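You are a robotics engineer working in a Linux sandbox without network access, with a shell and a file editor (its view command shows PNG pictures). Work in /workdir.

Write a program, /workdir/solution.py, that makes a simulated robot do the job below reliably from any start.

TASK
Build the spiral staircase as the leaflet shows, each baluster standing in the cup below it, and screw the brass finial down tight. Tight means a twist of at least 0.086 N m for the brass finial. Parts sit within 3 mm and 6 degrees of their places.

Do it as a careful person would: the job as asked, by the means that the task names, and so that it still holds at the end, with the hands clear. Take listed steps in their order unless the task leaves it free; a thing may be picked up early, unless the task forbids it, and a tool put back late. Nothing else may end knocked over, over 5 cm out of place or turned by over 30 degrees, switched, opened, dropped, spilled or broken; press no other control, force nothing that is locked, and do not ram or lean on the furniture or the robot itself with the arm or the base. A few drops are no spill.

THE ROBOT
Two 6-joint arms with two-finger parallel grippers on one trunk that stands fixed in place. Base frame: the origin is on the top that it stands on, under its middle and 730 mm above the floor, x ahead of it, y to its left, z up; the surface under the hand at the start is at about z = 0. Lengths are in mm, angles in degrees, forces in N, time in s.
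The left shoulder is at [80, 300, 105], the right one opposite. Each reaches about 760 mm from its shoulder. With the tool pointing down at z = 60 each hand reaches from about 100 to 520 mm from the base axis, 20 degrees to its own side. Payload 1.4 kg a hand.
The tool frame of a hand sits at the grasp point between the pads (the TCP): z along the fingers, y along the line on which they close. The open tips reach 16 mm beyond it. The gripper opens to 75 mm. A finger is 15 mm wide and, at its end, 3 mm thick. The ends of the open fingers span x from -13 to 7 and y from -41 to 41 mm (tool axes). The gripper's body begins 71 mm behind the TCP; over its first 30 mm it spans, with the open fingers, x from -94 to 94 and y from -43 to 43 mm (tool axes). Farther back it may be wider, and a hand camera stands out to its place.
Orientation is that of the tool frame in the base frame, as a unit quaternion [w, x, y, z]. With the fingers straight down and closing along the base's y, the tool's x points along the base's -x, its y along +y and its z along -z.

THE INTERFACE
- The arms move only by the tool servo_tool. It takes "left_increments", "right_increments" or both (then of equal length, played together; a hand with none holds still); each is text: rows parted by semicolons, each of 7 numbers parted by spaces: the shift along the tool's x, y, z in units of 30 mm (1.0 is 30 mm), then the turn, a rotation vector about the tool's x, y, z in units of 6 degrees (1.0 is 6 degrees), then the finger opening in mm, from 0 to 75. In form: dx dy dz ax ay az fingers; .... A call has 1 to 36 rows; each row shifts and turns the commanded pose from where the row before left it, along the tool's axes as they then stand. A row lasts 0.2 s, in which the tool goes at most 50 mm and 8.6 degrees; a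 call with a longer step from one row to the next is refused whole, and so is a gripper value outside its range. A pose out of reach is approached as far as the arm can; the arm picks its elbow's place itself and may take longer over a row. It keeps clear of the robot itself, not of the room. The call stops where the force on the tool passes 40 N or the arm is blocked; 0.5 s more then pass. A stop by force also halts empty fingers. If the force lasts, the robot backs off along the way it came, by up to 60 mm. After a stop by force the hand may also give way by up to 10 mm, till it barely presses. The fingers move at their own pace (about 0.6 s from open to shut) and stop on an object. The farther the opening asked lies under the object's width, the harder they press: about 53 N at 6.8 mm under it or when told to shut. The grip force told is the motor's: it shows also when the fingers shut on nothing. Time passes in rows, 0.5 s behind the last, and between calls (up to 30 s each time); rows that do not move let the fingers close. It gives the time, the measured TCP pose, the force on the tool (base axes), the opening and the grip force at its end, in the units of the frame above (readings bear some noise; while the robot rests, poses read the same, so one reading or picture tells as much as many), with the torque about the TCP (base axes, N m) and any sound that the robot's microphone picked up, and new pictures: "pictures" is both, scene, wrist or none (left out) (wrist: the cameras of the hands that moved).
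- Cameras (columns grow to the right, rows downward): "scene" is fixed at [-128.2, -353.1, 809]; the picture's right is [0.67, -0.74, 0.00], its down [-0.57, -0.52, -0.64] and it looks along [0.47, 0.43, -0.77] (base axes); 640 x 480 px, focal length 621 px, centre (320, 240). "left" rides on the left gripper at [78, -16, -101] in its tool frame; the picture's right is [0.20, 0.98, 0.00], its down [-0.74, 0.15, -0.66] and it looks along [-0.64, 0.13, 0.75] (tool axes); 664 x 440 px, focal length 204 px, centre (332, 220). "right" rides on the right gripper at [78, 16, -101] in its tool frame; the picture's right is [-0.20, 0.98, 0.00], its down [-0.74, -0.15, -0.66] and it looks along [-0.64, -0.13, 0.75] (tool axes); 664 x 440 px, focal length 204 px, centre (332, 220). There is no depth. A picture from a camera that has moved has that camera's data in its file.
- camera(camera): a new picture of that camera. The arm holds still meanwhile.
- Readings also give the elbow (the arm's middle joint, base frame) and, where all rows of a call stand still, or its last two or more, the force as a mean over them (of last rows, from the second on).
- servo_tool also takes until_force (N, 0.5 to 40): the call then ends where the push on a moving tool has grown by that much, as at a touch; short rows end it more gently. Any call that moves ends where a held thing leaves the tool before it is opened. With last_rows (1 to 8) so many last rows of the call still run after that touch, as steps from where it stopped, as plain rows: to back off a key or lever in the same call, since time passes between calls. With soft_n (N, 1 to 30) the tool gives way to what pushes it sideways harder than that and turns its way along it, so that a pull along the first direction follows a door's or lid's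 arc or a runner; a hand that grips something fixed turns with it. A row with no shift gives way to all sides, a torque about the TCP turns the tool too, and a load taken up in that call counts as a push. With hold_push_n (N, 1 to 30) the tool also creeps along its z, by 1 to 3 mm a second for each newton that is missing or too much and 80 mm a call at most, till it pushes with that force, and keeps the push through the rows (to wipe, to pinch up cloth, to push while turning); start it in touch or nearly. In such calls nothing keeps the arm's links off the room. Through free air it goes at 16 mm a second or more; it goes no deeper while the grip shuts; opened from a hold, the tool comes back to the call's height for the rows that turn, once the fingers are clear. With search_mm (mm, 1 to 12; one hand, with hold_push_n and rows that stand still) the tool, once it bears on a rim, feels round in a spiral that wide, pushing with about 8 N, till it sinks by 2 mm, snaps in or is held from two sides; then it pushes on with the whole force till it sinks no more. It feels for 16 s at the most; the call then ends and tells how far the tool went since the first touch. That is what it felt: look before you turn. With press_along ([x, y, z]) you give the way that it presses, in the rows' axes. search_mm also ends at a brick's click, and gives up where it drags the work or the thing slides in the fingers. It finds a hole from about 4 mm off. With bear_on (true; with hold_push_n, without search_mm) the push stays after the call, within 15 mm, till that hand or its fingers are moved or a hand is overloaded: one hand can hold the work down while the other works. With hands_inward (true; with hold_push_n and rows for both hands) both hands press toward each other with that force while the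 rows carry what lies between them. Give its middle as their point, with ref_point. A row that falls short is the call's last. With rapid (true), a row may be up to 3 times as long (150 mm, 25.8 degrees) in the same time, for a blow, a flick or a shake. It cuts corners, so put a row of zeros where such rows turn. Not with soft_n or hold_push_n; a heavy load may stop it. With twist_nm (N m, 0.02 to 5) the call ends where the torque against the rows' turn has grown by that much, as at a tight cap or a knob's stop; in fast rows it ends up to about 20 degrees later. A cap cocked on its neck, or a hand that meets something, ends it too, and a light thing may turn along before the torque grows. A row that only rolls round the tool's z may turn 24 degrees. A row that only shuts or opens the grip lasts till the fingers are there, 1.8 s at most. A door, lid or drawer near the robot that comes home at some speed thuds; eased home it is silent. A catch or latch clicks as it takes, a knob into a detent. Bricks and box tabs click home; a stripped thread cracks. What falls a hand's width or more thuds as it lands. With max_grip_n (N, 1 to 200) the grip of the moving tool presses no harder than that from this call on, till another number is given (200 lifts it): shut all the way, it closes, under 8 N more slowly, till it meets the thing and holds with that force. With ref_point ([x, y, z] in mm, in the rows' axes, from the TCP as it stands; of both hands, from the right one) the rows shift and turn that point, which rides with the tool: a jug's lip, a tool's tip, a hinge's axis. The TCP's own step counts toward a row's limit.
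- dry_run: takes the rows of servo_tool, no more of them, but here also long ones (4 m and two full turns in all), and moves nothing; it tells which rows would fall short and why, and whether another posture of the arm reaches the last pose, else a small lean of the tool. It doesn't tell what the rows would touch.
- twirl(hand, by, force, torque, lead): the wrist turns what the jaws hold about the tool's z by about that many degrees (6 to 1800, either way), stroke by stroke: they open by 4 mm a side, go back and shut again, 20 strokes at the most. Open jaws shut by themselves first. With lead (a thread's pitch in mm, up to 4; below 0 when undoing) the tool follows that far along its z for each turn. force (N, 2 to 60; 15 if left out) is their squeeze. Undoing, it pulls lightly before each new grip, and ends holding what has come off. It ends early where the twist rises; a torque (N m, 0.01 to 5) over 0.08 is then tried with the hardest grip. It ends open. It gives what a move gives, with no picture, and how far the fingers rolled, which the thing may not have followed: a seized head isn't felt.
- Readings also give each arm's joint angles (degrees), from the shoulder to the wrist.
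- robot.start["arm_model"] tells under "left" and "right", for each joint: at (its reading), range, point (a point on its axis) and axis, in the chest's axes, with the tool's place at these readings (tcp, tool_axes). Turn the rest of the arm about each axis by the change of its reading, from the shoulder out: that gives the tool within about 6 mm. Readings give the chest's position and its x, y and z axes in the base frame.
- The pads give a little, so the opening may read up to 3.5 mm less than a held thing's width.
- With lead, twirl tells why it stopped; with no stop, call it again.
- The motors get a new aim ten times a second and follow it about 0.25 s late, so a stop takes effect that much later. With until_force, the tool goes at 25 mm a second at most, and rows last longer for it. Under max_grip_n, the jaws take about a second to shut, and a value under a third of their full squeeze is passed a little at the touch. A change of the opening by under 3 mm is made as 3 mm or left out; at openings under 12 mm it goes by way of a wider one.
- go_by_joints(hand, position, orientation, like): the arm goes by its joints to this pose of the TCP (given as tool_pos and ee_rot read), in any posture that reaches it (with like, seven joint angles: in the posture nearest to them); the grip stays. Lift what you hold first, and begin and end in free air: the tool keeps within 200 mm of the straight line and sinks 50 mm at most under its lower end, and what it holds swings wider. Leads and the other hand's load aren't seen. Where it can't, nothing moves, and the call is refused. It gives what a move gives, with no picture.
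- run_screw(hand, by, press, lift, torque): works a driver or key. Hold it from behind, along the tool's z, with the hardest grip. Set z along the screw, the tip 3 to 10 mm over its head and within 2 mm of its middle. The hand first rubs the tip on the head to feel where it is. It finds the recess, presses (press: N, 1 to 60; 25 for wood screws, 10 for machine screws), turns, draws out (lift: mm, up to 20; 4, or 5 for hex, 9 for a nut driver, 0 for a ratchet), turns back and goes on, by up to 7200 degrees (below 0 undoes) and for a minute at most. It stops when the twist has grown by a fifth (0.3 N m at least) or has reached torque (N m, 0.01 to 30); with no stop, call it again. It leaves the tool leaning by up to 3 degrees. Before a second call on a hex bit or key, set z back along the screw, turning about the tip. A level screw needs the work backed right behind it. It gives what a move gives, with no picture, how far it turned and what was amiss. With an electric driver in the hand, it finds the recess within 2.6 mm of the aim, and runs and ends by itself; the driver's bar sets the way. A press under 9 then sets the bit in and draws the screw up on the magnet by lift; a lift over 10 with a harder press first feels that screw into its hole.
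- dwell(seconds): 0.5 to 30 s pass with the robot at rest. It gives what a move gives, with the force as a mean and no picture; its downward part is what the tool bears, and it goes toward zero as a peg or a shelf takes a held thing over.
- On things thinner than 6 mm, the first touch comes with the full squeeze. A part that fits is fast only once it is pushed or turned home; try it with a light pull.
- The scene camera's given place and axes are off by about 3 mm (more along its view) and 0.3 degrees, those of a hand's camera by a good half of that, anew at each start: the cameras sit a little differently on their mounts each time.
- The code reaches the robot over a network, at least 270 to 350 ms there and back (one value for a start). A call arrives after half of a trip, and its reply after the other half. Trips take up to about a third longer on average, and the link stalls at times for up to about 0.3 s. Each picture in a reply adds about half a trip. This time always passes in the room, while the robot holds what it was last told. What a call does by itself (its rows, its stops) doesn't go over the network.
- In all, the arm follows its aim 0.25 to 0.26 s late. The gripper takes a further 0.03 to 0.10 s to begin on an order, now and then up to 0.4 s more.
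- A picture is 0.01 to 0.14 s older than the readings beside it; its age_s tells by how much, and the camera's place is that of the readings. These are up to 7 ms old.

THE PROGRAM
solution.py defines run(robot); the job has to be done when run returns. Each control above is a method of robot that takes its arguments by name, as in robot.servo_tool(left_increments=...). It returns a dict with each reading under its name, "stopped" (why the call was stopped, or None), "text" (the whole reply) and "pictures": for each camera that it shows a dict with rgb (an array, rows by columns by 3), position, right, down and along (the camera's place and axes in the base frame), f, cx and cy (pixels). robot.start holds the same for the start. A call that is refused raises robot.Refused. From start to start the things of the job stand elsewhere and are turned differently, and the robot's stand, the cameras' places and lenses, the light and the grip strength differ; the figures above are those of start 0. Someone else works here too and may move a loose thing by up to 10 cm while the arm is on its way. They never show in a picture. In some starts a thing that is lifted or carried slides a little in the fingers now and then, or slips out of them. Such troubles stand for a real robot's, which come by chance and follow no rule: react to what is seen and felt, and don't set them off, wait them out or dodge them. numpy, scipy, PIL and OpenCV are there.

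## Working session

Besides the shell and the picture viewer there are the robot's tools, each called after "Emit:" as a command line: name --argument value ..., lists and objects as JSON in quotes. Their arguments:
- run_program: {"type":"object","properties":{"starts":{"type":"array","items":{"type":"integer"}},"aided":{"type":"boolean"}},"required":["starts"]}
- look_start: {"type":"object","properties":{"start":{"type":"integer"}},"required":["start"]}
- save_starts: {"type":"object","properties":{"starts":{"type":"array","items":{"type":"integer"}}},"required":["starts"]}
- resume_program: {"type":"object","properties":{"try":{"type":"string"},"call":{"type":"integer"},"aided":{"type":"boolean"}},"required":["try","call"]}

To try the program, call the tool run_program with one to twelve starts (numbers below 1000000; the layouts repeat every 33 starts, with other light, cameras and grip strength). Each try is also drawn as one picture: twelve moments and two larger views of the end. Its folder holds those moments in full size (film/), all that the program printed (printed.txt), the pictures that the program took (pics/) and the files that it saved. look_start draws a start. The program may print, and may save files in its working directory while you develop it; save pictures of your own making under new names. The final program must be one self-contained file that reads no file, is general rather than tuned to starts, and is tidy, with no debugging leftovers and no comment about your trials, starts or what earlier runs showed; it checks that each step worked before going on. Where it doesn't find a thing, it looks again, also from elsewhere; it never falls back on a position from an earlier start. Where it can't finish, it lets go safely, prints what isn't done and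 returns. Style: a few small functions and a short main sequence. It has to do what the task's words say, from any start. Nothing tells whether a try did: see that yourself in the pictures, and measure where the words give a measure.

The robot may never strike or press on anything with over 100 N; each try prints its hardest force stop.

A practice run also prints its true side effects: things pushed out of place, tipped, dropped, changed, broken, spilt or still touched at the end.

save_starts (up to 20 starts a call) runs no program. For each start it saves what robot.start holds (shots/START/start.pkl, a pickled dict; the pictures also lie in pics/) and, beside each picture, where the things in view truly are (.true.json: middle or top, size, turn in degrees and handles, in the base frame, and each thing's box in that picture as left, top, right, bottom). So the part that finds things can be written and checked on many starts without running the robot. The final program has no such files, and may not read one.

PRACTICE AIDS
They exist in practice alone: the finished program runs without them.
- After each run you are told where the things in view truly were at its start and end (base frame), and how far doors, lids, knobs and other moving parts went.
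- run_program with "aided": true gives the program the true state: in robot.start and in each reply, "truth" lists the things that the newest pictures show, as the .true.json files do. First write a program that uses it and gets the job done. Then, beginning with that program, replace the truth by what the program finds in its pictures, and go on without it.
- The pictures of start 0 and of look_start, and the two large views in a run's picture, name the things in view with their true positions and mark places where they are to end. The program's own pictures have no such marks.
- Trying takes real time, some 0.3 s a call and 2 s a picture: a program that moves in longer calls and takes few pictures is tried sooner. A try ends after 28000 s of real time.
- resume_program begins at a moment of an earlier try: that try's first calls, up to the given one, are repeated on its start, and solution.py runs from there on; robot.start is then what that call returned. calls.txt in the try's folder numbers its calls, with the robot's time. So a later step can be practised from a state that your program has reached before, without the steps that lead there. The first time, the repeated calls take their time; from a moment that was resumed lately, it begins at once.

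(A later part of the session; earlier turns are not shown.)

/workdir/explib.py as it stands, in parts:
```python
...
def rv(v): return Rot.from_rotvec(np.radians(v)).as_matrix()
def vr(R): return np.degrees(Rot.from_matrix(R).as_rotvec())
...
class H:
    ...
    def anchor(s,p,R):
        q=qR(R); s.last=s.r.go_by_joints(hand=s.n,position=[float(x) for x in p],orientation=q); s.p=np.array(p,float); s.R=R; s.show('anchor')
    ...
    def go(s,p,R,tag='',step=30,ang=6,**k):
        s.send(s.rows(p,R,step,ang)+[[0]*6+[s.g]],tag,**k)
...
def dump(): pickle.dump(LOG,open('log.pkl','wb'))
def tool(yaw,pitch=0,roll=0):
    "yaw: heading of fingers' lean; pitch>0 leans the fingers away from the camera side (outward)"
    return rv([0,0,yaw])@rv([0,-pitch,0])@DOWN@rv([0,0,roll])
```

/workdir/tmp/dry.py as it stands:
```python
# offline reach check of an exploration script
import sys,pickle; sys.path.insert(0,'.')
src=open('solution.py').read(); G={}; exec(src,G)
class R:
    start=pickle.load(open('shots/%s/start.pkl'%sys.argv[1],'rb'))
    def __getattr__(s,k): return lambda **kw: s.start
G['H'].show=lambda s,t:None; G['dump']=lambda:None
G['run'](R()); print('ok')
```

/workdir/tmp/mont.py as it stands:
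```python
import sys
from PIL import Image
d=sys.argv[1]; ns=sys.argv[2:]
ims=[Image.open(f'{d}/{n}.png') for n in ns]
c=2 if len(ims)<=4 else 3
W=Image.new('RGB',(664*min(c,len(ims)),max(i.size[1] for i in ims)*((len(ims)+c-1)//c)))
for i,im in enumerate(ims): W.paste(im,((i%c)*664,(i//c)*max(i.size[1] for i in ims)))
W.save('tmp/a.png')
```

View /workdir/tmp/a.png

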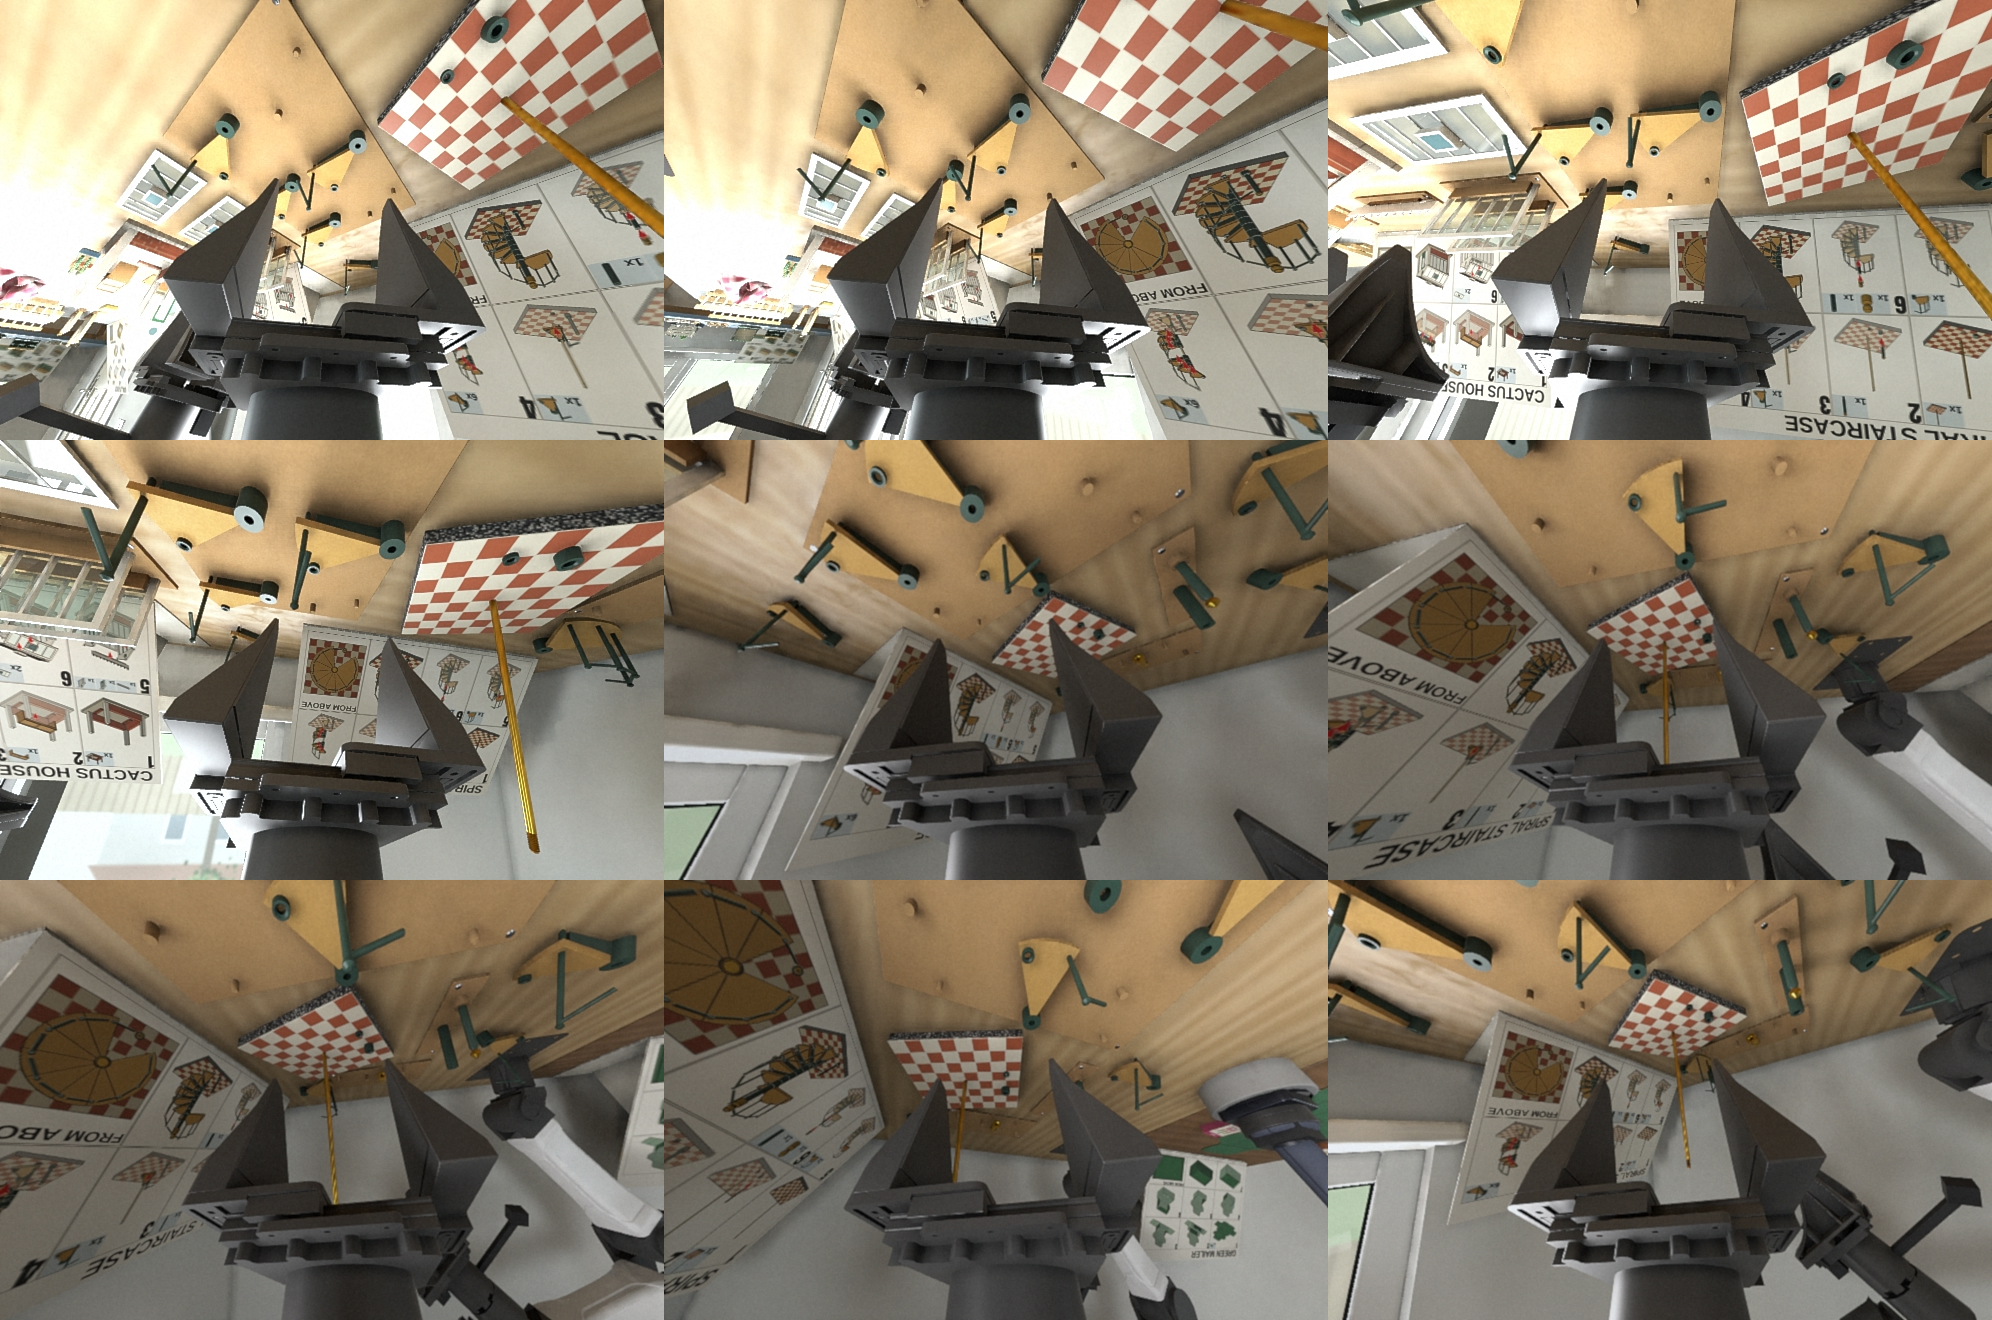

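View /workdir/tmp/b.png

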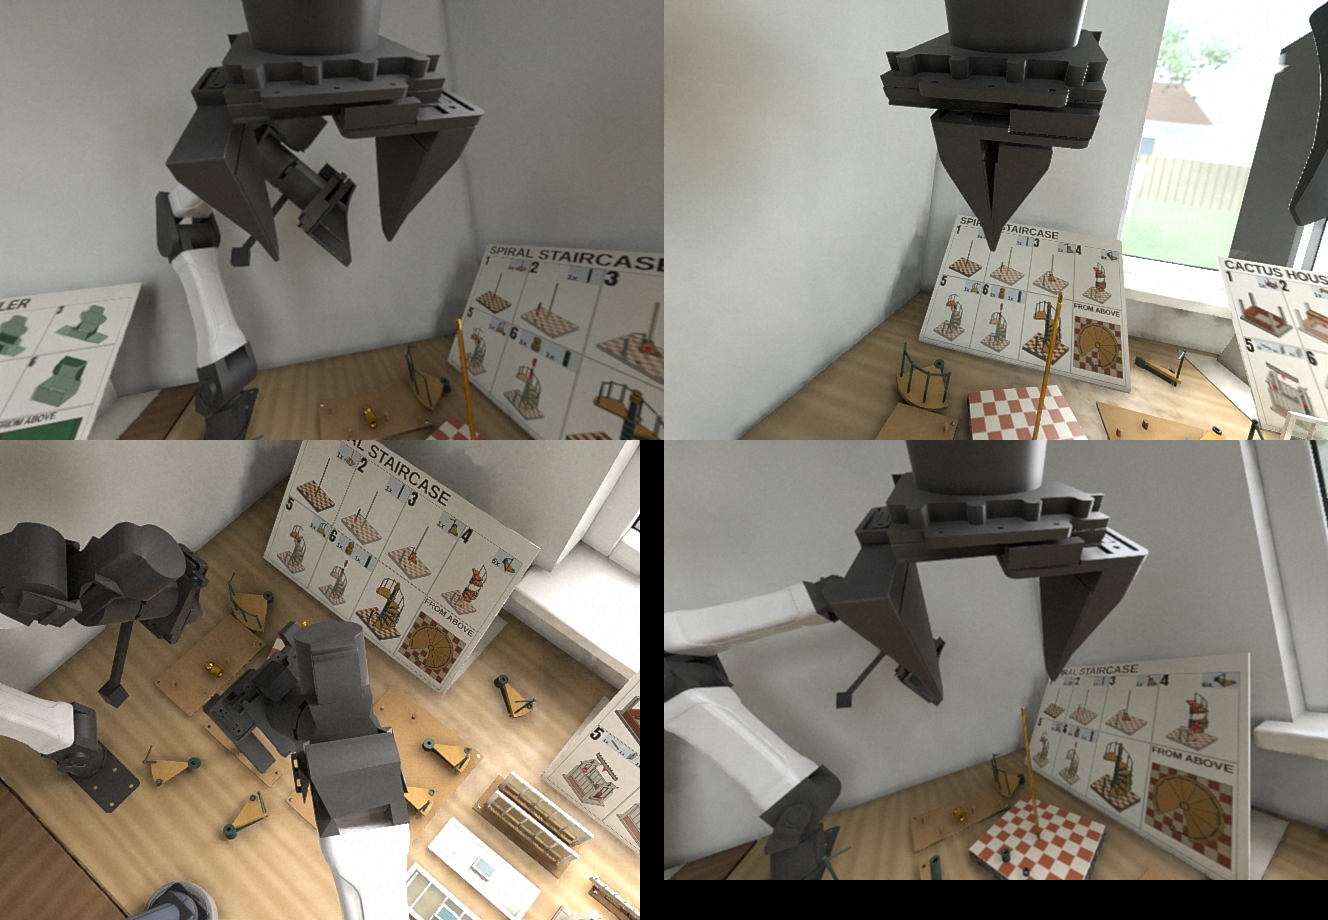

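```bash
cd /workdir
cat > vis0.py <<'EOF'
import numpy as np, cv2, pickle
from explib import *
from scipy.ndimage import map_coordinates
from scipy.optimize import least_squares
class Cam:
    def __init__(s,P):
        s.rgb=P['rgb']; s.p=np.array(P['position'],float); s.f=P['f']; s.c=np.array([P['cx'],P['cy']])-0.5
        u,_,vt=np.linalg.svd(np.array([P['right'],P['down'],P['along']]).T); s.R=u@vt
    def proj(s,X):
        Y=(X-s.p)@s.R; return Y[...,:2]/np.maximum(Y[...,2:],1)*s.f+s.c
    def ray(s,uv):
        d=s.R@np.r_[(np.array(uv)-s.c)/s.f,1]; return d/np.linalg.norm(d)
def samp(im,uv,order=1):
    return map_coordinates(im,[uv[...,1],uv[...,0]],order=order,cval=0)
def red(rgb):
    x=rgb.astype(np.float32); return np.clip((x[...,0]-2*x[...,1]+x[...,2])/(x.sum(2)+20),-0.02,0.2)
def board(cam,c,yaw,top=10.):
    I,J=np.mgrid[0:8,0:8]; Rb=rv([0,0,yaw])
    X=np.c_[(I.ravel()-3.5)*19.5,(J.ravel()-3.5)*19.5,np.full(64,top)]@Rb.T+[c[0],c[1],0]
    sg=(((I+J)%2)*2-1).ravel()
    m=red(cam.rgb); g=np.arange(-8,8.1,0.8)
    W=np.stack(np.meshgrid(g,g,g),-1).reshape(-1,3); Rs=Rot.from_rotvec(np.radians(W)).as_matrix()
    Y=np.einsum('nij,ki->nkj',Rs,(X-cam.p)@cam.R); uv=Y[...,:2]/np.maximum(Y[...,2:],1)*cam.f+cam.c
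    sc=samp(cv2.GaussianBlur(m,(0,0),1.5),uv)@sg
    k=np.argmax(sc*PAR); cam.R=cam.R@Rs[k]
    I,J=np.mgrid[1:8,1:8]; C=np.c_[(I.ravel()-4)*19.5,(J.ravel()-4)*19.5,np.full(49,top)]@Rb.T+[c[0],c[1],0]
    cs=(((I+J)%2)*2-1).ravel()*PAR
    gr=cam.rgb[...,1].astype(np.float32)
    for it in range(3):
        uv=cam.proj(C); q=np.array([[1,1,0],[-1,-1,0],[1,-1,0],[-1,1,0]])*6.@Rb.T
        v=samp(m,cam.proj(C[:,None]+q)); good=np.where(cs>0,v[:,:2].min(1)-v[:,2:].max(1),v[:,2:].min(1)-v[:,:2].max(1))>0.05
        good&=(uv>5).all(1)&(uv<np.array(gr.shape[::-1])-6).all(1)
        if good.sum()<6: return 0,0
        z=cv2.cornerSubPix(gr,uv[good].astype(np.float32).reshape(-1,1,2).copy(),(3,3),(-1,-1),(3,30,0.01)).reshape(-1,2)
        p0,R0=cam.p.copy(),cam.R.copy()
        def res(x):
            cam.p=p0+x[:3]; cam.R=rv(x[3:])@R0; return (cam.proj(C[good])-z).ravel()
        r=least_squares(res,np.zeros(6),loss='cauchy',f_scale=0.3); e=res(r.x)
    return good.sum(),np.median(np.abs(e))
PAR=1
EOF
cat > tmp/t.py <<'EOF'
import sys; sys.path.insert(0,'.')
import vis0
from vis0 import *
log=pickle.load(open('runs/005_start11/log.pkl','rb'))
cams=[]
for par in [1,-1]:
  vis0.PAR=par
  for k,(tag,n,p,R,r) in enumerate(log):
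    if n in r.get('pictures',{}):
        c=Cam(r['pictures'][n]); p0,R0=c.p.copy(),c.R.copy()
        o=board(c,[398,123],-69)
        print(par,k,n,o[0],round(o[1],2),'dp',c.p-p0,'dR',vr(c.R@R0.T),'q',np.delete(r[n+'_joint angles'],2))
EOF
python3 tmp/t.py
```

```text
1 2 left 45 0.1 dp [ 0.39 -1.38 -1.66] dR [-0.52  0.56  0.81] q [  4.   -5.7 103.1  71.9  90.3   3.7]
1 3 left 30 0.07 dp [-1.48 -1.02 -4.  ] dR [0.08 0.33 1.15] q [ 29.1 -13.3 109.2  73.4  89.9   0.1]
1 64 left 44 0.04 dp [-1.84  1.51 -2.74] dR [0.69 0.56 0.81] q [53.1  5.9 92.  72.4 90.1  2.9]
1 65 left 42 0.02 dp [ 0.34 -0.11  0.68] dR [-0.94  0.95  0.97] q [49.3 32.6 60.4 76.4 90.1 -0.2]
1 66 left 17 0.02 dp [ 0.44 -0.68  0.11] dR [-0.67  1.38  4.92] q [ 48.   35.4  59.6  70.3  87.7 -10.8]
1 67 left 41 0.13 dp [-2.51 -0.25 -1.97] dR [0.24 0.79 0.23] q [48.  40.9 50.5 74.6 96.3 25.9]
1 68 left 41 0.11 dp [-2.05  0.61 -4.77] dR [0.42 0.99 0.17] q [ 53.4  28.9  75.4  54.6 116.5  47.1]
1 69 left 43 0.06 dp [-1.09  0.24 -6.01] dR [0.34 0.49 0.33] q [ 62.1  21.1  80.8  59.5 119.7  56.3]
1 70 left 42 0.05 dp [-3.01  0.18 -4.11] dR [0.18 0.54 0.65] q [ 53.4 -19.7 107.2  58.5 103.9  20.1]
1 71 left 26 0.08 dp [-0.91 -1.89 -5.48] dR [-0.78  0.63  0.44] q [  9.1 -35.1 108.7  62.8  97.2   7. ]
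1 72 right 41 0.14 dp [-7.7   0.05 -4.29] dR [ 0.66 -2.8   1.19] q [23.5 11.8 87.  67.1 88.9 -5.3]
1 73 right 24 0.05 dp [-6.87  1.35 -5.24] dR [ 1.22 -2.62  1.02] q [ 36.8  23.3  77.4  65.9  84.8 -21.2]
1 74 right 44 0.05 dp [-5.71  1.08 -5.08] dR [ 1.58 -2.47  0.91] q [ 41.7  32.9  62.7  73.3  79.5 -46. ]
1 75 right 45 0.06 dp [-4.81  2.19 -3.64] dR [ 1.11 -2.94  1.14] q [ 36.2  22.5  83.3  53.7  63.5 -48. ]
1 76 right 37 0.07 dp [-4.28  2.43 -3.39] dR [ 2.11 -2.63  0.85] q [ 39.2  39.4  51.7  85.6  74.8 -79.3]
1 77 right 40 0.06 dp [-5.14  0.92 -3.48] dR [ 1.21 -2.83  1.37] q [ 42.    3.4 100.   44.1  79.5 -15.4]
1 78 right 40 0.05 dp [-7.25  2.74 -1.52] dR [ 1.2  -3.24  0.97] q [ 40.4 -12.7  92.   54.7  68.3 -19.3]
1 80 right 0 0 dp [0. 0. 0.] dR [ 4.61  1.74 -3.84] q [ 49.2   4.4  61.2  71.2  61.1 -27.8]
1 81 left 19 0.06 dp [-2.29  0.62 -4.11] dR [-0.42  0.64  0.04] q [ 36.8 -21.7  87.7  75.2 114.7  27.4]
1 82 right 0 0 dp [0. 0. 0.] dR [ 3.81  1.06 -2.94] q [ 49.2   4.7  60.6  71.7  61.  -28.1]
-1 2 left 36 0.29 dp [ 1.81 -1.32 -1.69] dR [ 1.41 -2.02  1.39] q [  4.   -5.7 103.1  71.9  90.3   3.7]
-1 3 left 27 0.07 dp [-19.34  -8.02  -2.94] dR [0.14 0.49 1.12] q [ 29.1 -13.3 109.2  73.4  89.9   0.1]
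-1 64 left 40 0.04 dp [  5.17 -16.71  -2.68] dR [0.69 0.57 0.81] q [53.1  5.9 92.  72.4 90.1  2.9]
-1 65 left 34 0.02 dp [ 0.21 -0.29 -0.61] dR [3.26 2.63 2.3 ] q [49.3 32.6 60.4 76.4 90.1 -0.2]
-1 66 left 15 0.12 dp [-0.77 -1.44 -2.05] dR [5.2  2.95 5.26] q [ 48.   35.4  59.6  70.3  87.7 -10.8]
-1 67 left 35 0.3 dp [ 3.81 -1.75 -3.4 ] dR [3.   2.45 3.59] q [48.  40.9 50.5 74.6 96.3 25.9]
-1 68 left 33 0.15 dp [-0.58  1.49 -0.35] dR [1.8  2.7  3.15] q [ 53.4  28.9  75.4  54.6 116.5  47.1]
-1 69 left 32 0.1 dp [ 1.65 -1.21 -6.04] dR [1.77 1.23 3.37] q [ 62.1  21.1  80.8  59.5 119.7  56.3]
-1 70 left 38 0.05 dp [  3.94 -18.1   -4.2 ] dR [0.18 0.53 0.67] q [ 53.4 -19.7 107.2  58.5 103.9  20.1]
-1 71 left 26 0.09 dp [-19.14  -8.85  -5.52] dR [-0.78  0.62  0.44] q [  9.1 -35.1 108.7  62.8  97.2   7. ]
-1 72 right 35 0.14 dp [10.25  6.98 -4.18] dR [ 0.65 -2.82  1.17] q [23.5 11.8 87.  67.1 88.9 -5.3]
-1 73 right 19 0.04 dp [11.05  8.25 -5.26] dR [ 1.23 -2.66  0.99] q [ 36.8  23.3  77.4  65.9  84.8 -21.2]
-1 74 right 37 0.05 dp [12.42  8.14 -4.74] dR [ 1.52 -2.46  0.89] q [ 41.7  32.9  62.7  73.3  79.5 -46. ]
-1 75 right 38 0.06 dp [13.52  9.25 -3.78] dR [ 1.13 -2.93  1.16] q [ 36.2  22.5  83.3  53.7  63.5 -48. ]
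-1 76 right 33 0.07 dp [13.83  9.45 -3.33] dR [ 2.1  -2.65  0.84] q [ 39.2  39.4  51.7  85.6  74.8 -79.3]
-1 77 right 34 0.05 dp [12.54  8.04 -3.34] dR [ 1.18 -2.87  1.29] q [ 42.    3.4 100.   44.1  79.5 -15.4]
-1 78 right 33 0.05 dp [10.91  9.79 -1.44] dR [ 1.19 -3.25  0.97] q [ 40.4 -12.7  92.   54.7  68.3 -19.3]
-1 80 right 0 0 dp [0. 0. 0.] dR [ 2.68  0.45 -4.42] q [ 49.2   4.4  61.2  71.2  61.1 -27.8]
-1 81 left 19 0.06 dp [-20.51  -6.38  -4.11] dR [-0.42  0.64  0.04] q [ 36.8 -21.7  87.7  75.2 114.7  27.4]
-1 82 right 0 0 dp [0. 0. 0.] dR [1.8  0.52 0.57] q [ 49.2   4.7  60.6  71.7  61.  -28.1]
```

```bash
cd /workdir; cat > tmp/crop.py <<'EOF'
import sys
from PIL import Image, ImageDraw
import numpy as np
# usage: crop.py file:x0,y0,size ...   (gamma-brightened, rotated 180 if wrist)
specs=sys.argv[1:]; S=480; c=min(3,len(specs)) if len(specs)!=4 else 2
W=Image.new('RGB',(S*c,S*((len(specs)+c-1)//c)))
for i,s in enumerate(specs):
    f,b=s.split(':'); x,y,w=map(int,b.split(','))
    im=Image.open(f).convert('RGB').crop((x,y,x+w,y+w)).resize((S,S),Image.BICUBIC)
    a=np.array(im)/255.; a=np.clip(a/np.percentile(a,99.5),0,1)**0.7; im=Image.fromarray((a*255).astype('uint8'))
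    if 'scene' not in f and 'film' not in f: im=im.rotate(180)
    W.paste(im,((i%c)*S,(i//c)*S))
W.save('tmp/a.png')
EOF
P=runs/005_start11/pics; Q=runs/004_start7/pics; python3 tmp/crop.py $P/083_left.png:75,0,200 $P/093_right.png:260,0,160 $P/091_right.png:490,60,160 $Q/007_left.png:470,0,190 $Q/010_left.png:105,0,230 $Q/013_left.png:430,85,110
```

```text
(no output)
```

View /workdir/tmp/a.png

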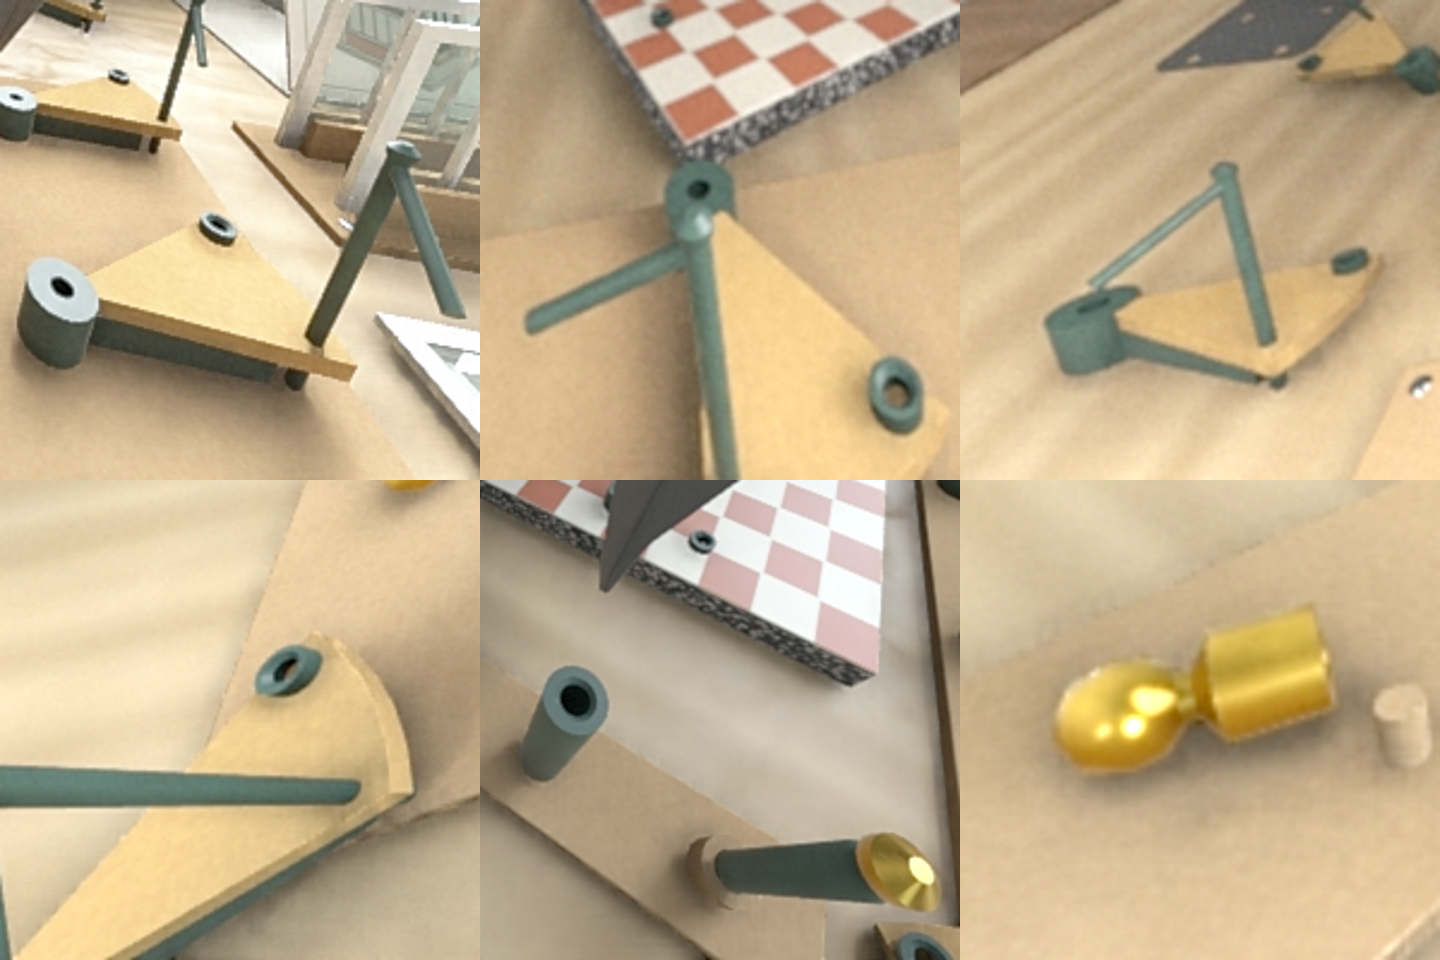

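```bash
cd /workdir; cat > geo.py <<'EOF'
import sys; sys.path.insert(0,'.')
from vis0 import *
import vis0
def unit(v): return v/np.linalg.norm(v,axis=-1,keepdims=True)
def pol(r,a,z): return np.array([r*np.cos(np.radians(a)),r*np.sin(np.radians(a)),z])
def edges(prims,eye):
    "returns points, tangents"
    P=[];T=[]
    for pr in prims:
        if pr[0]=='rod':
            _,a,b,r=pr[:4]; a=np.array(a,float); b=np.array(b,float); t=unit(b-a); v=eye-a; v=v-t*(v@t); d=np.linalg.norm(v); v/=d; n=np.cross(t,v)
            for s in (1,-1):
                for u in np.linspace(.1,.9,pr[4] if len(pr)>4 else 8): P.append(a+(b-a)*u+r*(s*n*np.sqrt(1-(r/d)**2)+v*r/d)); T.append(t)
        elif pr[0] in('ring','front','back'):
            _,c,r=pr[:3]; c=np.array(c,float); a0=np.arctan2(eye[1]-c[1],eye[0]-c[0])
            A={'ring':np.linspace(0,2*np.pi,13)[:-1],'front':np.linspace(-1.1,1.1,6),'back':np.pi+np.linspace(-1.3,1.3,6)}[pr[0]]+a0
            for a in A: P.append(c+r*np.array([np.cos(a),np.sin(a),0])); T.append([-np.sin(a),np.cos(a),0])
        elif pr[0]=='line':
            a,b=np.array(pr[1],float),np.array(pr[2],float)
            for u in np.linspace(.1,.9,6): P.append(a+(b-a)*u); T.append(unit(b-a))
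        elif pr[0]=='ball':
            c=np.array(pr[1],float); v=unit(eye-c); n=unit(np.cross(v,[.01,0,1])); m=np.cross(v,n); d=np.linalg.norm(eye-c); r=pr[2]
            for a in np.linspace(0,2*np.pi,11)[:-1]: P.append(c+r*((n*np.cos(a)+m*np.sin(a))*np.sqrt(1-(r/d)**2)+v*r/d)); T.append(-n*np.sin(a)+m*np.cos(a))
    return np.array(P),np.array(T)
def search(cam,X,T,k):
    uv=cam.proj(X); t=unit(cam.proj(X+T*.1)-uv); n=np.c_[-t[:,1],t[:,0]]
    s=np.arange(-k-.5,k+.51,.25); Q=uv[:,None]+n[:,None]*s[None,:,None]
    if not hasattr(cam,'lin'): cam.lin=[(cam.rgb[...,c].astype(np.float32)/255)**1.3 for c in range(3)]
    v=np.stack([map_coordinates(cam.lin[c],[Q[...,1],Q[...,0]],order=1,mode='nearest') for c in range(3)],-1)
    g=np.linalg.norm(v[:,4:]-v[:,:-4],axis=2); sc=s[2:-2]
    i=np.argmax(g*np.exp(-.5*(sc/k)**2),1); w=np.where(np.abs(sc-sc[i][:,None])<.8,g**2,0); off=(w*sc).sum(1)/(w.sum(1)+1e-12)
    good=(g.max(1)>.25*v.mean((1,2)))&(uv>2).all(1)&(uv<np.array(cam.rgb.shape[1::-1])-3).all(1)&(((X-cam.p)@cam.R[:,2])>10)
    return uv+n*off[:,None],n,good
def fit(model,P,free,views,ks=(4,3,2,1.5,1.5),prior=3.):
    "model(P,i)->prims,(R,t); views: list of cams"
    x0=np.array([P[k] for k in free],float)
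    def pts(P,i):
        prims,(R,t)=model(P,i); X,T=edges(prims,R.T@(views[i].p-t)); return X@R.T+t,T@R.T
    for k in ks:
        M=[search(views[i],*pts(P,i),k) for i in range(len(views))]
        def res(x):
            Q=dict(P,**dict(zip(free,x)))
            return np.concatenate([(((views[i].proj(pts(Q,i)[0])-z)*n).sum(1))[g] for i,(z,n,g) in enumerate(M)]+[(x-x0)/prior*.3])
        r=least_squares(res,[P[k] for k in free],loss='cauchy',f_scale=.2*k,max_nfev=15); P=dict(P,**dict(zip(free,r.x)))
    print('med',np.median(np.abs(r.fun)).round(3),len(r.fun),{k:round(float(P[k]),2) for k in free})
    return P
def show(model,P,views,name='tmp/a.png',S=400,cols=4,idx=None):
    tiles=[]
    for i in (idx or range(len(views))):
        c=views[i]
        prims,(R,t)=model(P,i); X,T=edges(prims,R.T@(c.p-t)); uv=c.proj(X@R.T+t)
        lo,hi=np.clip(uv.min(0),0,None),np.minimum(uv.max(0),c.rgb.shape[1::-1]); w=max((hi-lo).max(),10)*1.2+6; o=(lo+hi)/2-w/2; z=S/w
        im=cv2.warpAffine(c.rgb,np.array([[z,0,-o[0]*z],[0,z,-o[1]*z]]),(S,S),flags=cv2.INTER_CUBIC)/255.
        im=np.ascontiguousarray((np.clip(im/max(np.percentile(im,99),.1),0,1)**.7*255).astype('uint8'))
        for u in (uv-o)*z: cv2.circle(im,(int(round(u[0])),int(round(u[1]))),1,(255,0,0),-1)
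        im=np.ascontiguousarray(im[::-1,::-1]); cv2.putText(im,str(i),(4,16),0,.6,(0,0,255),2); tiles.append(im)
    while len(tiles)%cols: tiles.append(tiles[0]*0)
    Image.fromarray(np.vstack([np.hstack(tiles[i:i+cols]) for i in range(0,len(tiles),cols)])).save(name)
def load(run,c,yaw,top=10.):
    log=pickle.load(open(run+'/log.pkl','rb')); V={}
    for k,(tag,n,p,R,r) in enumerate(log):
        if n in r.get('pictures',{}):
            cam=Cam(r['pictures'][n]); o=board(cam,c,yaw,top)
            if o[0]>=19: V[k]=cam
    return V
EOF
cat > tmp/g1.py <<'EOF'
import sys; sys.path.insert(0,'.')
from geo import *
V=load('runs/005_start11',[398,123],-69,12)
P=dict(x=361,y=-2,z=5,yaw=-90,hr=8.5,hh=16,br=3,Rb=61,rb=2,zt=70,kr=3,ra=-27,rz=52,rz0=67,rr=1.7,cr=4.5,cz=19,ca=30,cb=2.5,R=68,a0=-4,a1=35,pz=16,rR=61,cR=61)
def tread(P,i):
    g=P.get; B=pol(g('Rb'),0,0)
    pr=[('rod',[0,0,0],[0,0,g('hh')],g('hr'),4),('ring',[0,0,g('hh')],g('hr')),('ring',[0,0,g('hh')],g('br')),('front',[0,0,0],g('hr')),
        ('rod',B+[0,0,18],B+[0,0,62],g('rb')),('ball',B+[0,0,g('zt')],g('kr')),('rod',B+[0,0,g('rz0')],pol(g('rR'),g('ra'),g('rz')),g('rr')),
        ('back',pol(g('cR'),g('ca'),g('cz')),g('cr')),('front',pol(g('cR'),g('ca'),g('pz')),g('cr'))]
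    return pr,(rv([0,0,g('yaw')]),np.array([g('x'),g('y'),g('z')]))
views=[V[k] for k in [64,65,67,68,69,73,74,76,77,72]]
P=fit(tread,P,['x','y','z','yaw'],views,ks=(6,4,3))
P=fit(tread,P,['x','y','z','yaw','hr','hh','br','Rb','rb','zt','kr','rz','rz0','rr','cr','cz','ca','rR','cR','pz'],views)
show(tread,P,views,idx=[0,1,2,3,5,6,7,8])
EOF
python3 tmp/g1.py
```

```text
med 0.501 897 {'x': 355.39, 'y': -2.59, 'z': 4.23, 'yaw': -90.09}
med 0.23 894 {'x': 355.62, 'y': -2.68, 'z': 2.98, 'yaw': -90.26, 'hr': 8.91, 'hh': 16.95, 'br': 2.82, 'Rb': 61.08, 'rb': 1.83, 'zt': 73.13, 'kr': 2.56, 'rz': 55.71, 'rz0': 70.55, 'rr': 1.54, 'cr': 4.7, 'cz': 20.38, 'ca': 29.89, 'rR': 62.5, 'cR': 60.83, 'pz': 17.5}
```

View /workdir/tmp/a.png

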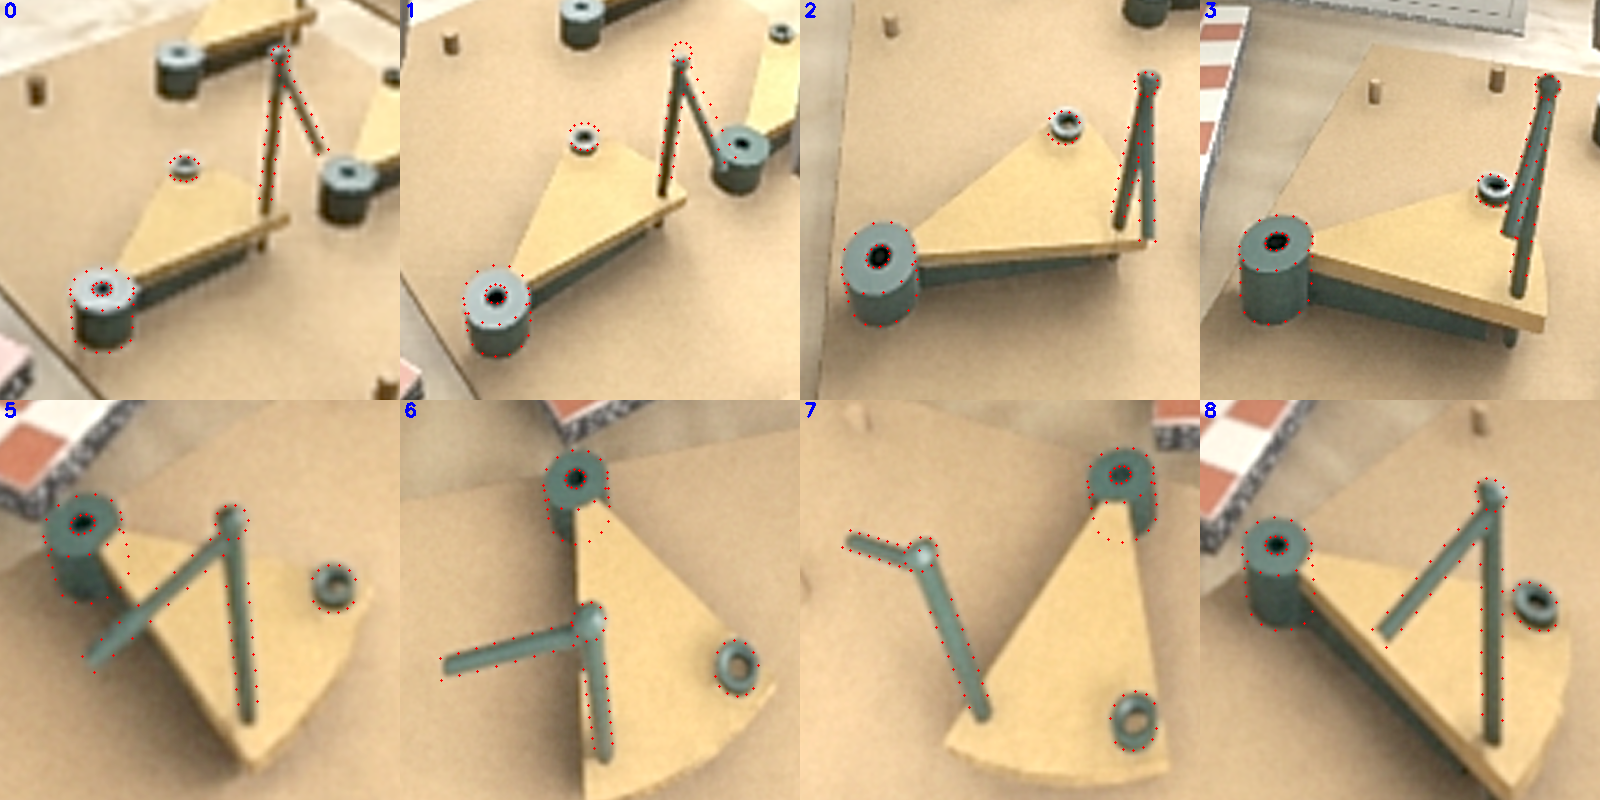

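```bash
cd /workdir; cat > tmp/g2.py <<'EOF'
import sys; sys.path.insert(0,'.')
from geo import *
V=load('runs/005_start11',[398,123],-69,12)
P=dict(x=398,y=123,z=12,yaw=-69,pr=2.8,pt=206,th=12,hw=78,ca=-90,cR=61,cr=4.7,cz=3,na=-120,nR=61,nr=7.5,nz=8,nb=3.5,cb=2.5,tr=1.5,px=0,py=0)
def base(P,i):
    g=P.get; w=g('hw')
    pr=[('rod',[0,0,0],[g('px'),g('py'),190],g('pr'),14),('line',[-w,-w,0],[w,-w,0]),('line',[w,-w,0],[w,w,0]),('line',[-w,w,0],[w,w,0]),('line',[-w,-w,0],[-w,w,0]),
      ('line',[-w,-w,-g('th')],[w,-w,-g('th')]),('line',[w,-w,-g('th')],[w,w,-g('th')]),
      ('back',pol(g('cR'),g('ca'),g('cz')),g('cr')),('front',pol(g('cR'),g('ca'),0),g('cr')),
      ('back',pol(g('nR'),g('na'),g('nz')),g('nr')),('front',pol(g('nR'),g('na'),0),g('nr')),('back',[g('px'),g('py'),g('pt')],g('tr'))]
    return pr,(rv([0,0,g('yaw')]),np.array([g('x'),g('y'),g('z')]))
views=[V[k] for k in V]; print(list(V))
def tri(obs):
    A=np.zeros((3,3));b=np.zeros(3)
    for k,uv in obs:
        d=V[k].ray(uv); M=np.eye(3)-np.outer(d,d); A+=M; b+=M@V[k].p
    return np.linalg.solve(A,b)
def onz(k,uv,z):
    d=V[k].ray(uv); X=V[k].p+d*(z-V[k].p[2])/d[2]; Y=rv([0,0,69])@(X-[398,123,12]); return np.hypot(*Y[:2]).round(1),np.degrees(np.arctan2(Y[1],Y[0])).round(1)
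print(onz(64,(447,76),14),onz(64,(494,30),16),onz(67,(507,80),14),onz(67,(576,54),16))
P['nR'],P['na']=onz(67,(576,54),16); P['cR'],P['ca']=onz(67,(507,80),14)
P=fit(base,P,['pr','pt','th','hw','ca','cR','cr','cz','na','nR','nr','nz','px','py'],views,ks=(4,3,2,1.5))
def cups(P,i):
    pr,T=base(P,i); return pr[7:11],T
def tip(P,i):
    pr,T=base(P,i); return [pr[11],('rod',[0,0,185],[0,0,206],P['pr'])],T
show(cups,P,views,'tmp/a.png',idx=[0,1,2,4,5,6])
show(tip,P,views,'tmp/b.png',idx=[5,6,7,8,13,14,15,16],S=300)
Image.fromarray(np.vstack([np.array(Image.open('tmp/a.png').resize((1200,600))),np.array(Image.open('tmp/b.png'))])).save('tmp/a.png')
EOF
python3 tmp/g2.py
```

```text
[2, 3, 64, 65, 67, 68, 69, 70, 71, 72, 73, 74, 75, 76, 77, 78]
(np.float64(141.1), np.float64(-129.7)) (np.float64(165.9), np.float64(-140.5)) (np.float64(61.8), np.float64(-75.2)) (np.float64(61.1), np.float64(-109.3))
med 0.24 1226 {'pr': 2.87, 'pt': 203.6, 'th': 13.16, 'hw': 78.13, 'ca': -75.12, 'cR': 60.93, 'cr': 4.38, 'cz': 3.6, 'na': -108.07, 'nR': 61.1, 'nr': 6.09, 'nz': 10.23, 'px': -0.34, 'py': -0.06}Traceback (most recent call last):
  File "/workdir/tmp/g2.py", line 28, in <module>
    show(tip,P,views,'tmp/b.png',idx=[5,6,7,8,13,14,15,16],S=300)
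    ~~~~^^^^^^^^^^^^^^^^^^^^^^^^^^^^^^^^^^^^^^^^^^^^^^^^^^^^^^^^^
  File "/workdir/geo.py", line 50, in show
    c=views[i]
      ~~~~~^^^
IndexError: list index out of range
```

View /workdir/tmp/a.png

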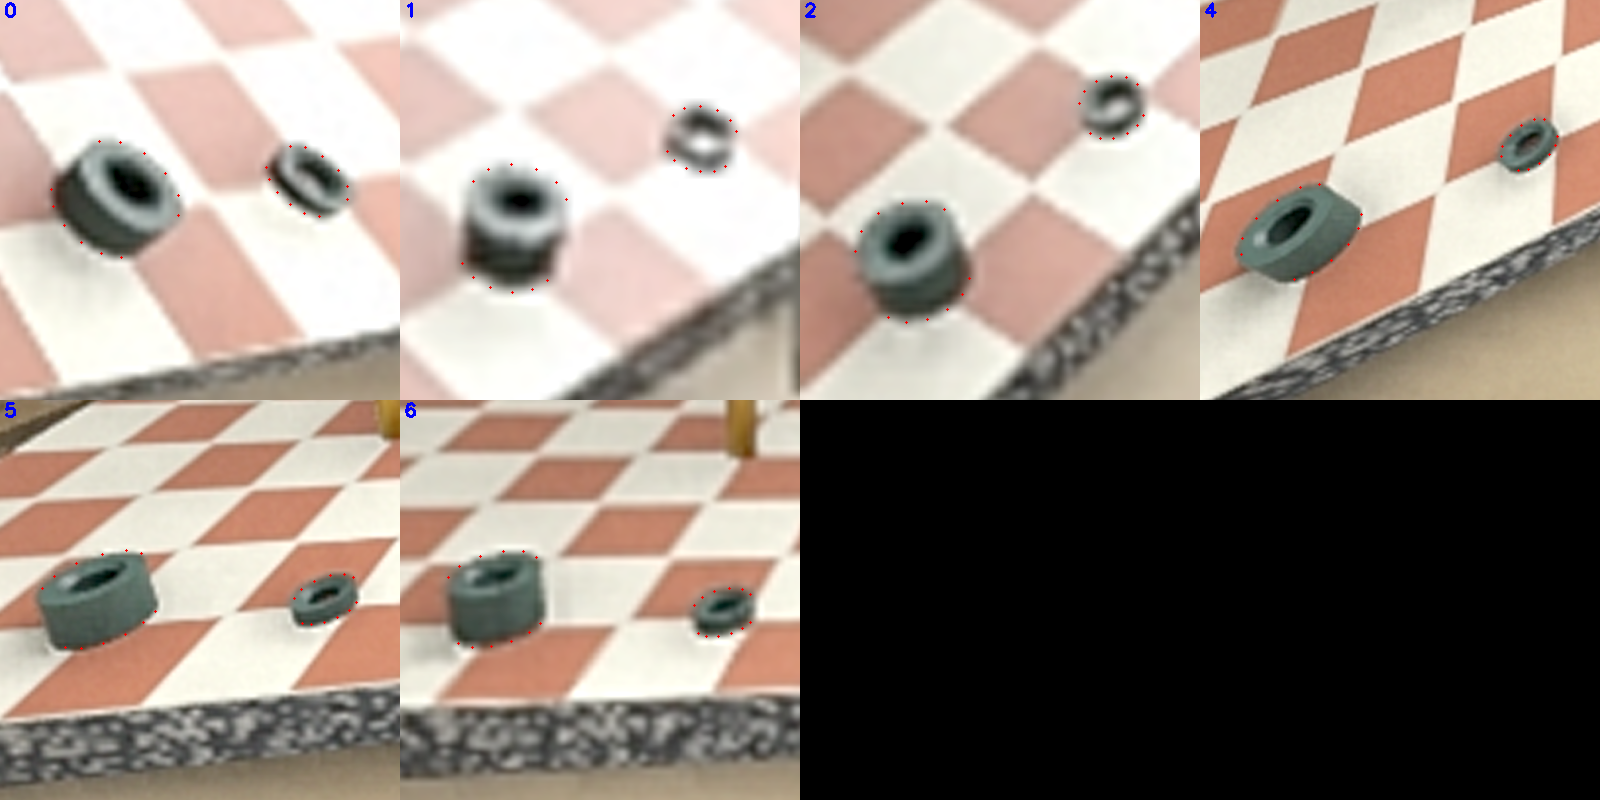

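```bash
cd /workdir
cat > exp3.py <<'EOF'
def run(robot):
    L=H(robot,'left')
    L.anchor([190,620,130],tool(30,10))
    P=dict(pictures='wrist')
    L.go([300,590,140],tool(0,10),'a',**P)
    L.go([350,570,120],tool(-10,15),'a',**P)
    L.go([365,575,120],tool(-20,30),'a',**P)
    L.go([365,560,120],tool(-60,15),'a',**P)
    L.go([365,560,120],tool(20,15),'a',**P)
    L.go([365,575,120],tool(60,15),'a',**P)
    L.go([300,560,140],tool(0,15),'a',**P)
    L.go([280,450,130],tool(0,15),'a',**P)
    L.go([270,400,110],tool(0,25),'a',**P)
    L.go([270,400,110],tool(-40,25),'a',**P)
    L.go([270,400,110],tool(40,25),'a',**P)
    L.go([290,400,120],tool(0,45),'a',**P)
    L.go([290,400,240],tool(10,35),'a',**P)
    L.go([360,410,245],tool(10,35),'a',**P)
    L.go([410,420,255],tool(10,35),'a',**P)
    L.go([420,420,270],tool(-20,45),'a',**P)
    L.go([300,340,250],tool(0,35),'a')
    L.go([290,300,130],tool(0,20),'a',**P)
    L.go([370,290,120],tool(0,20),'a',**P)
    L.go([380,280,120],tool(-20,35),'a',**P)
    L.go([300,260,110],tool(30,35),'a',**P)
    dump()
EOF
cat explib.py exp3.py > solution.py; python3 tmp/dry.py 1
```

```text
ok
```

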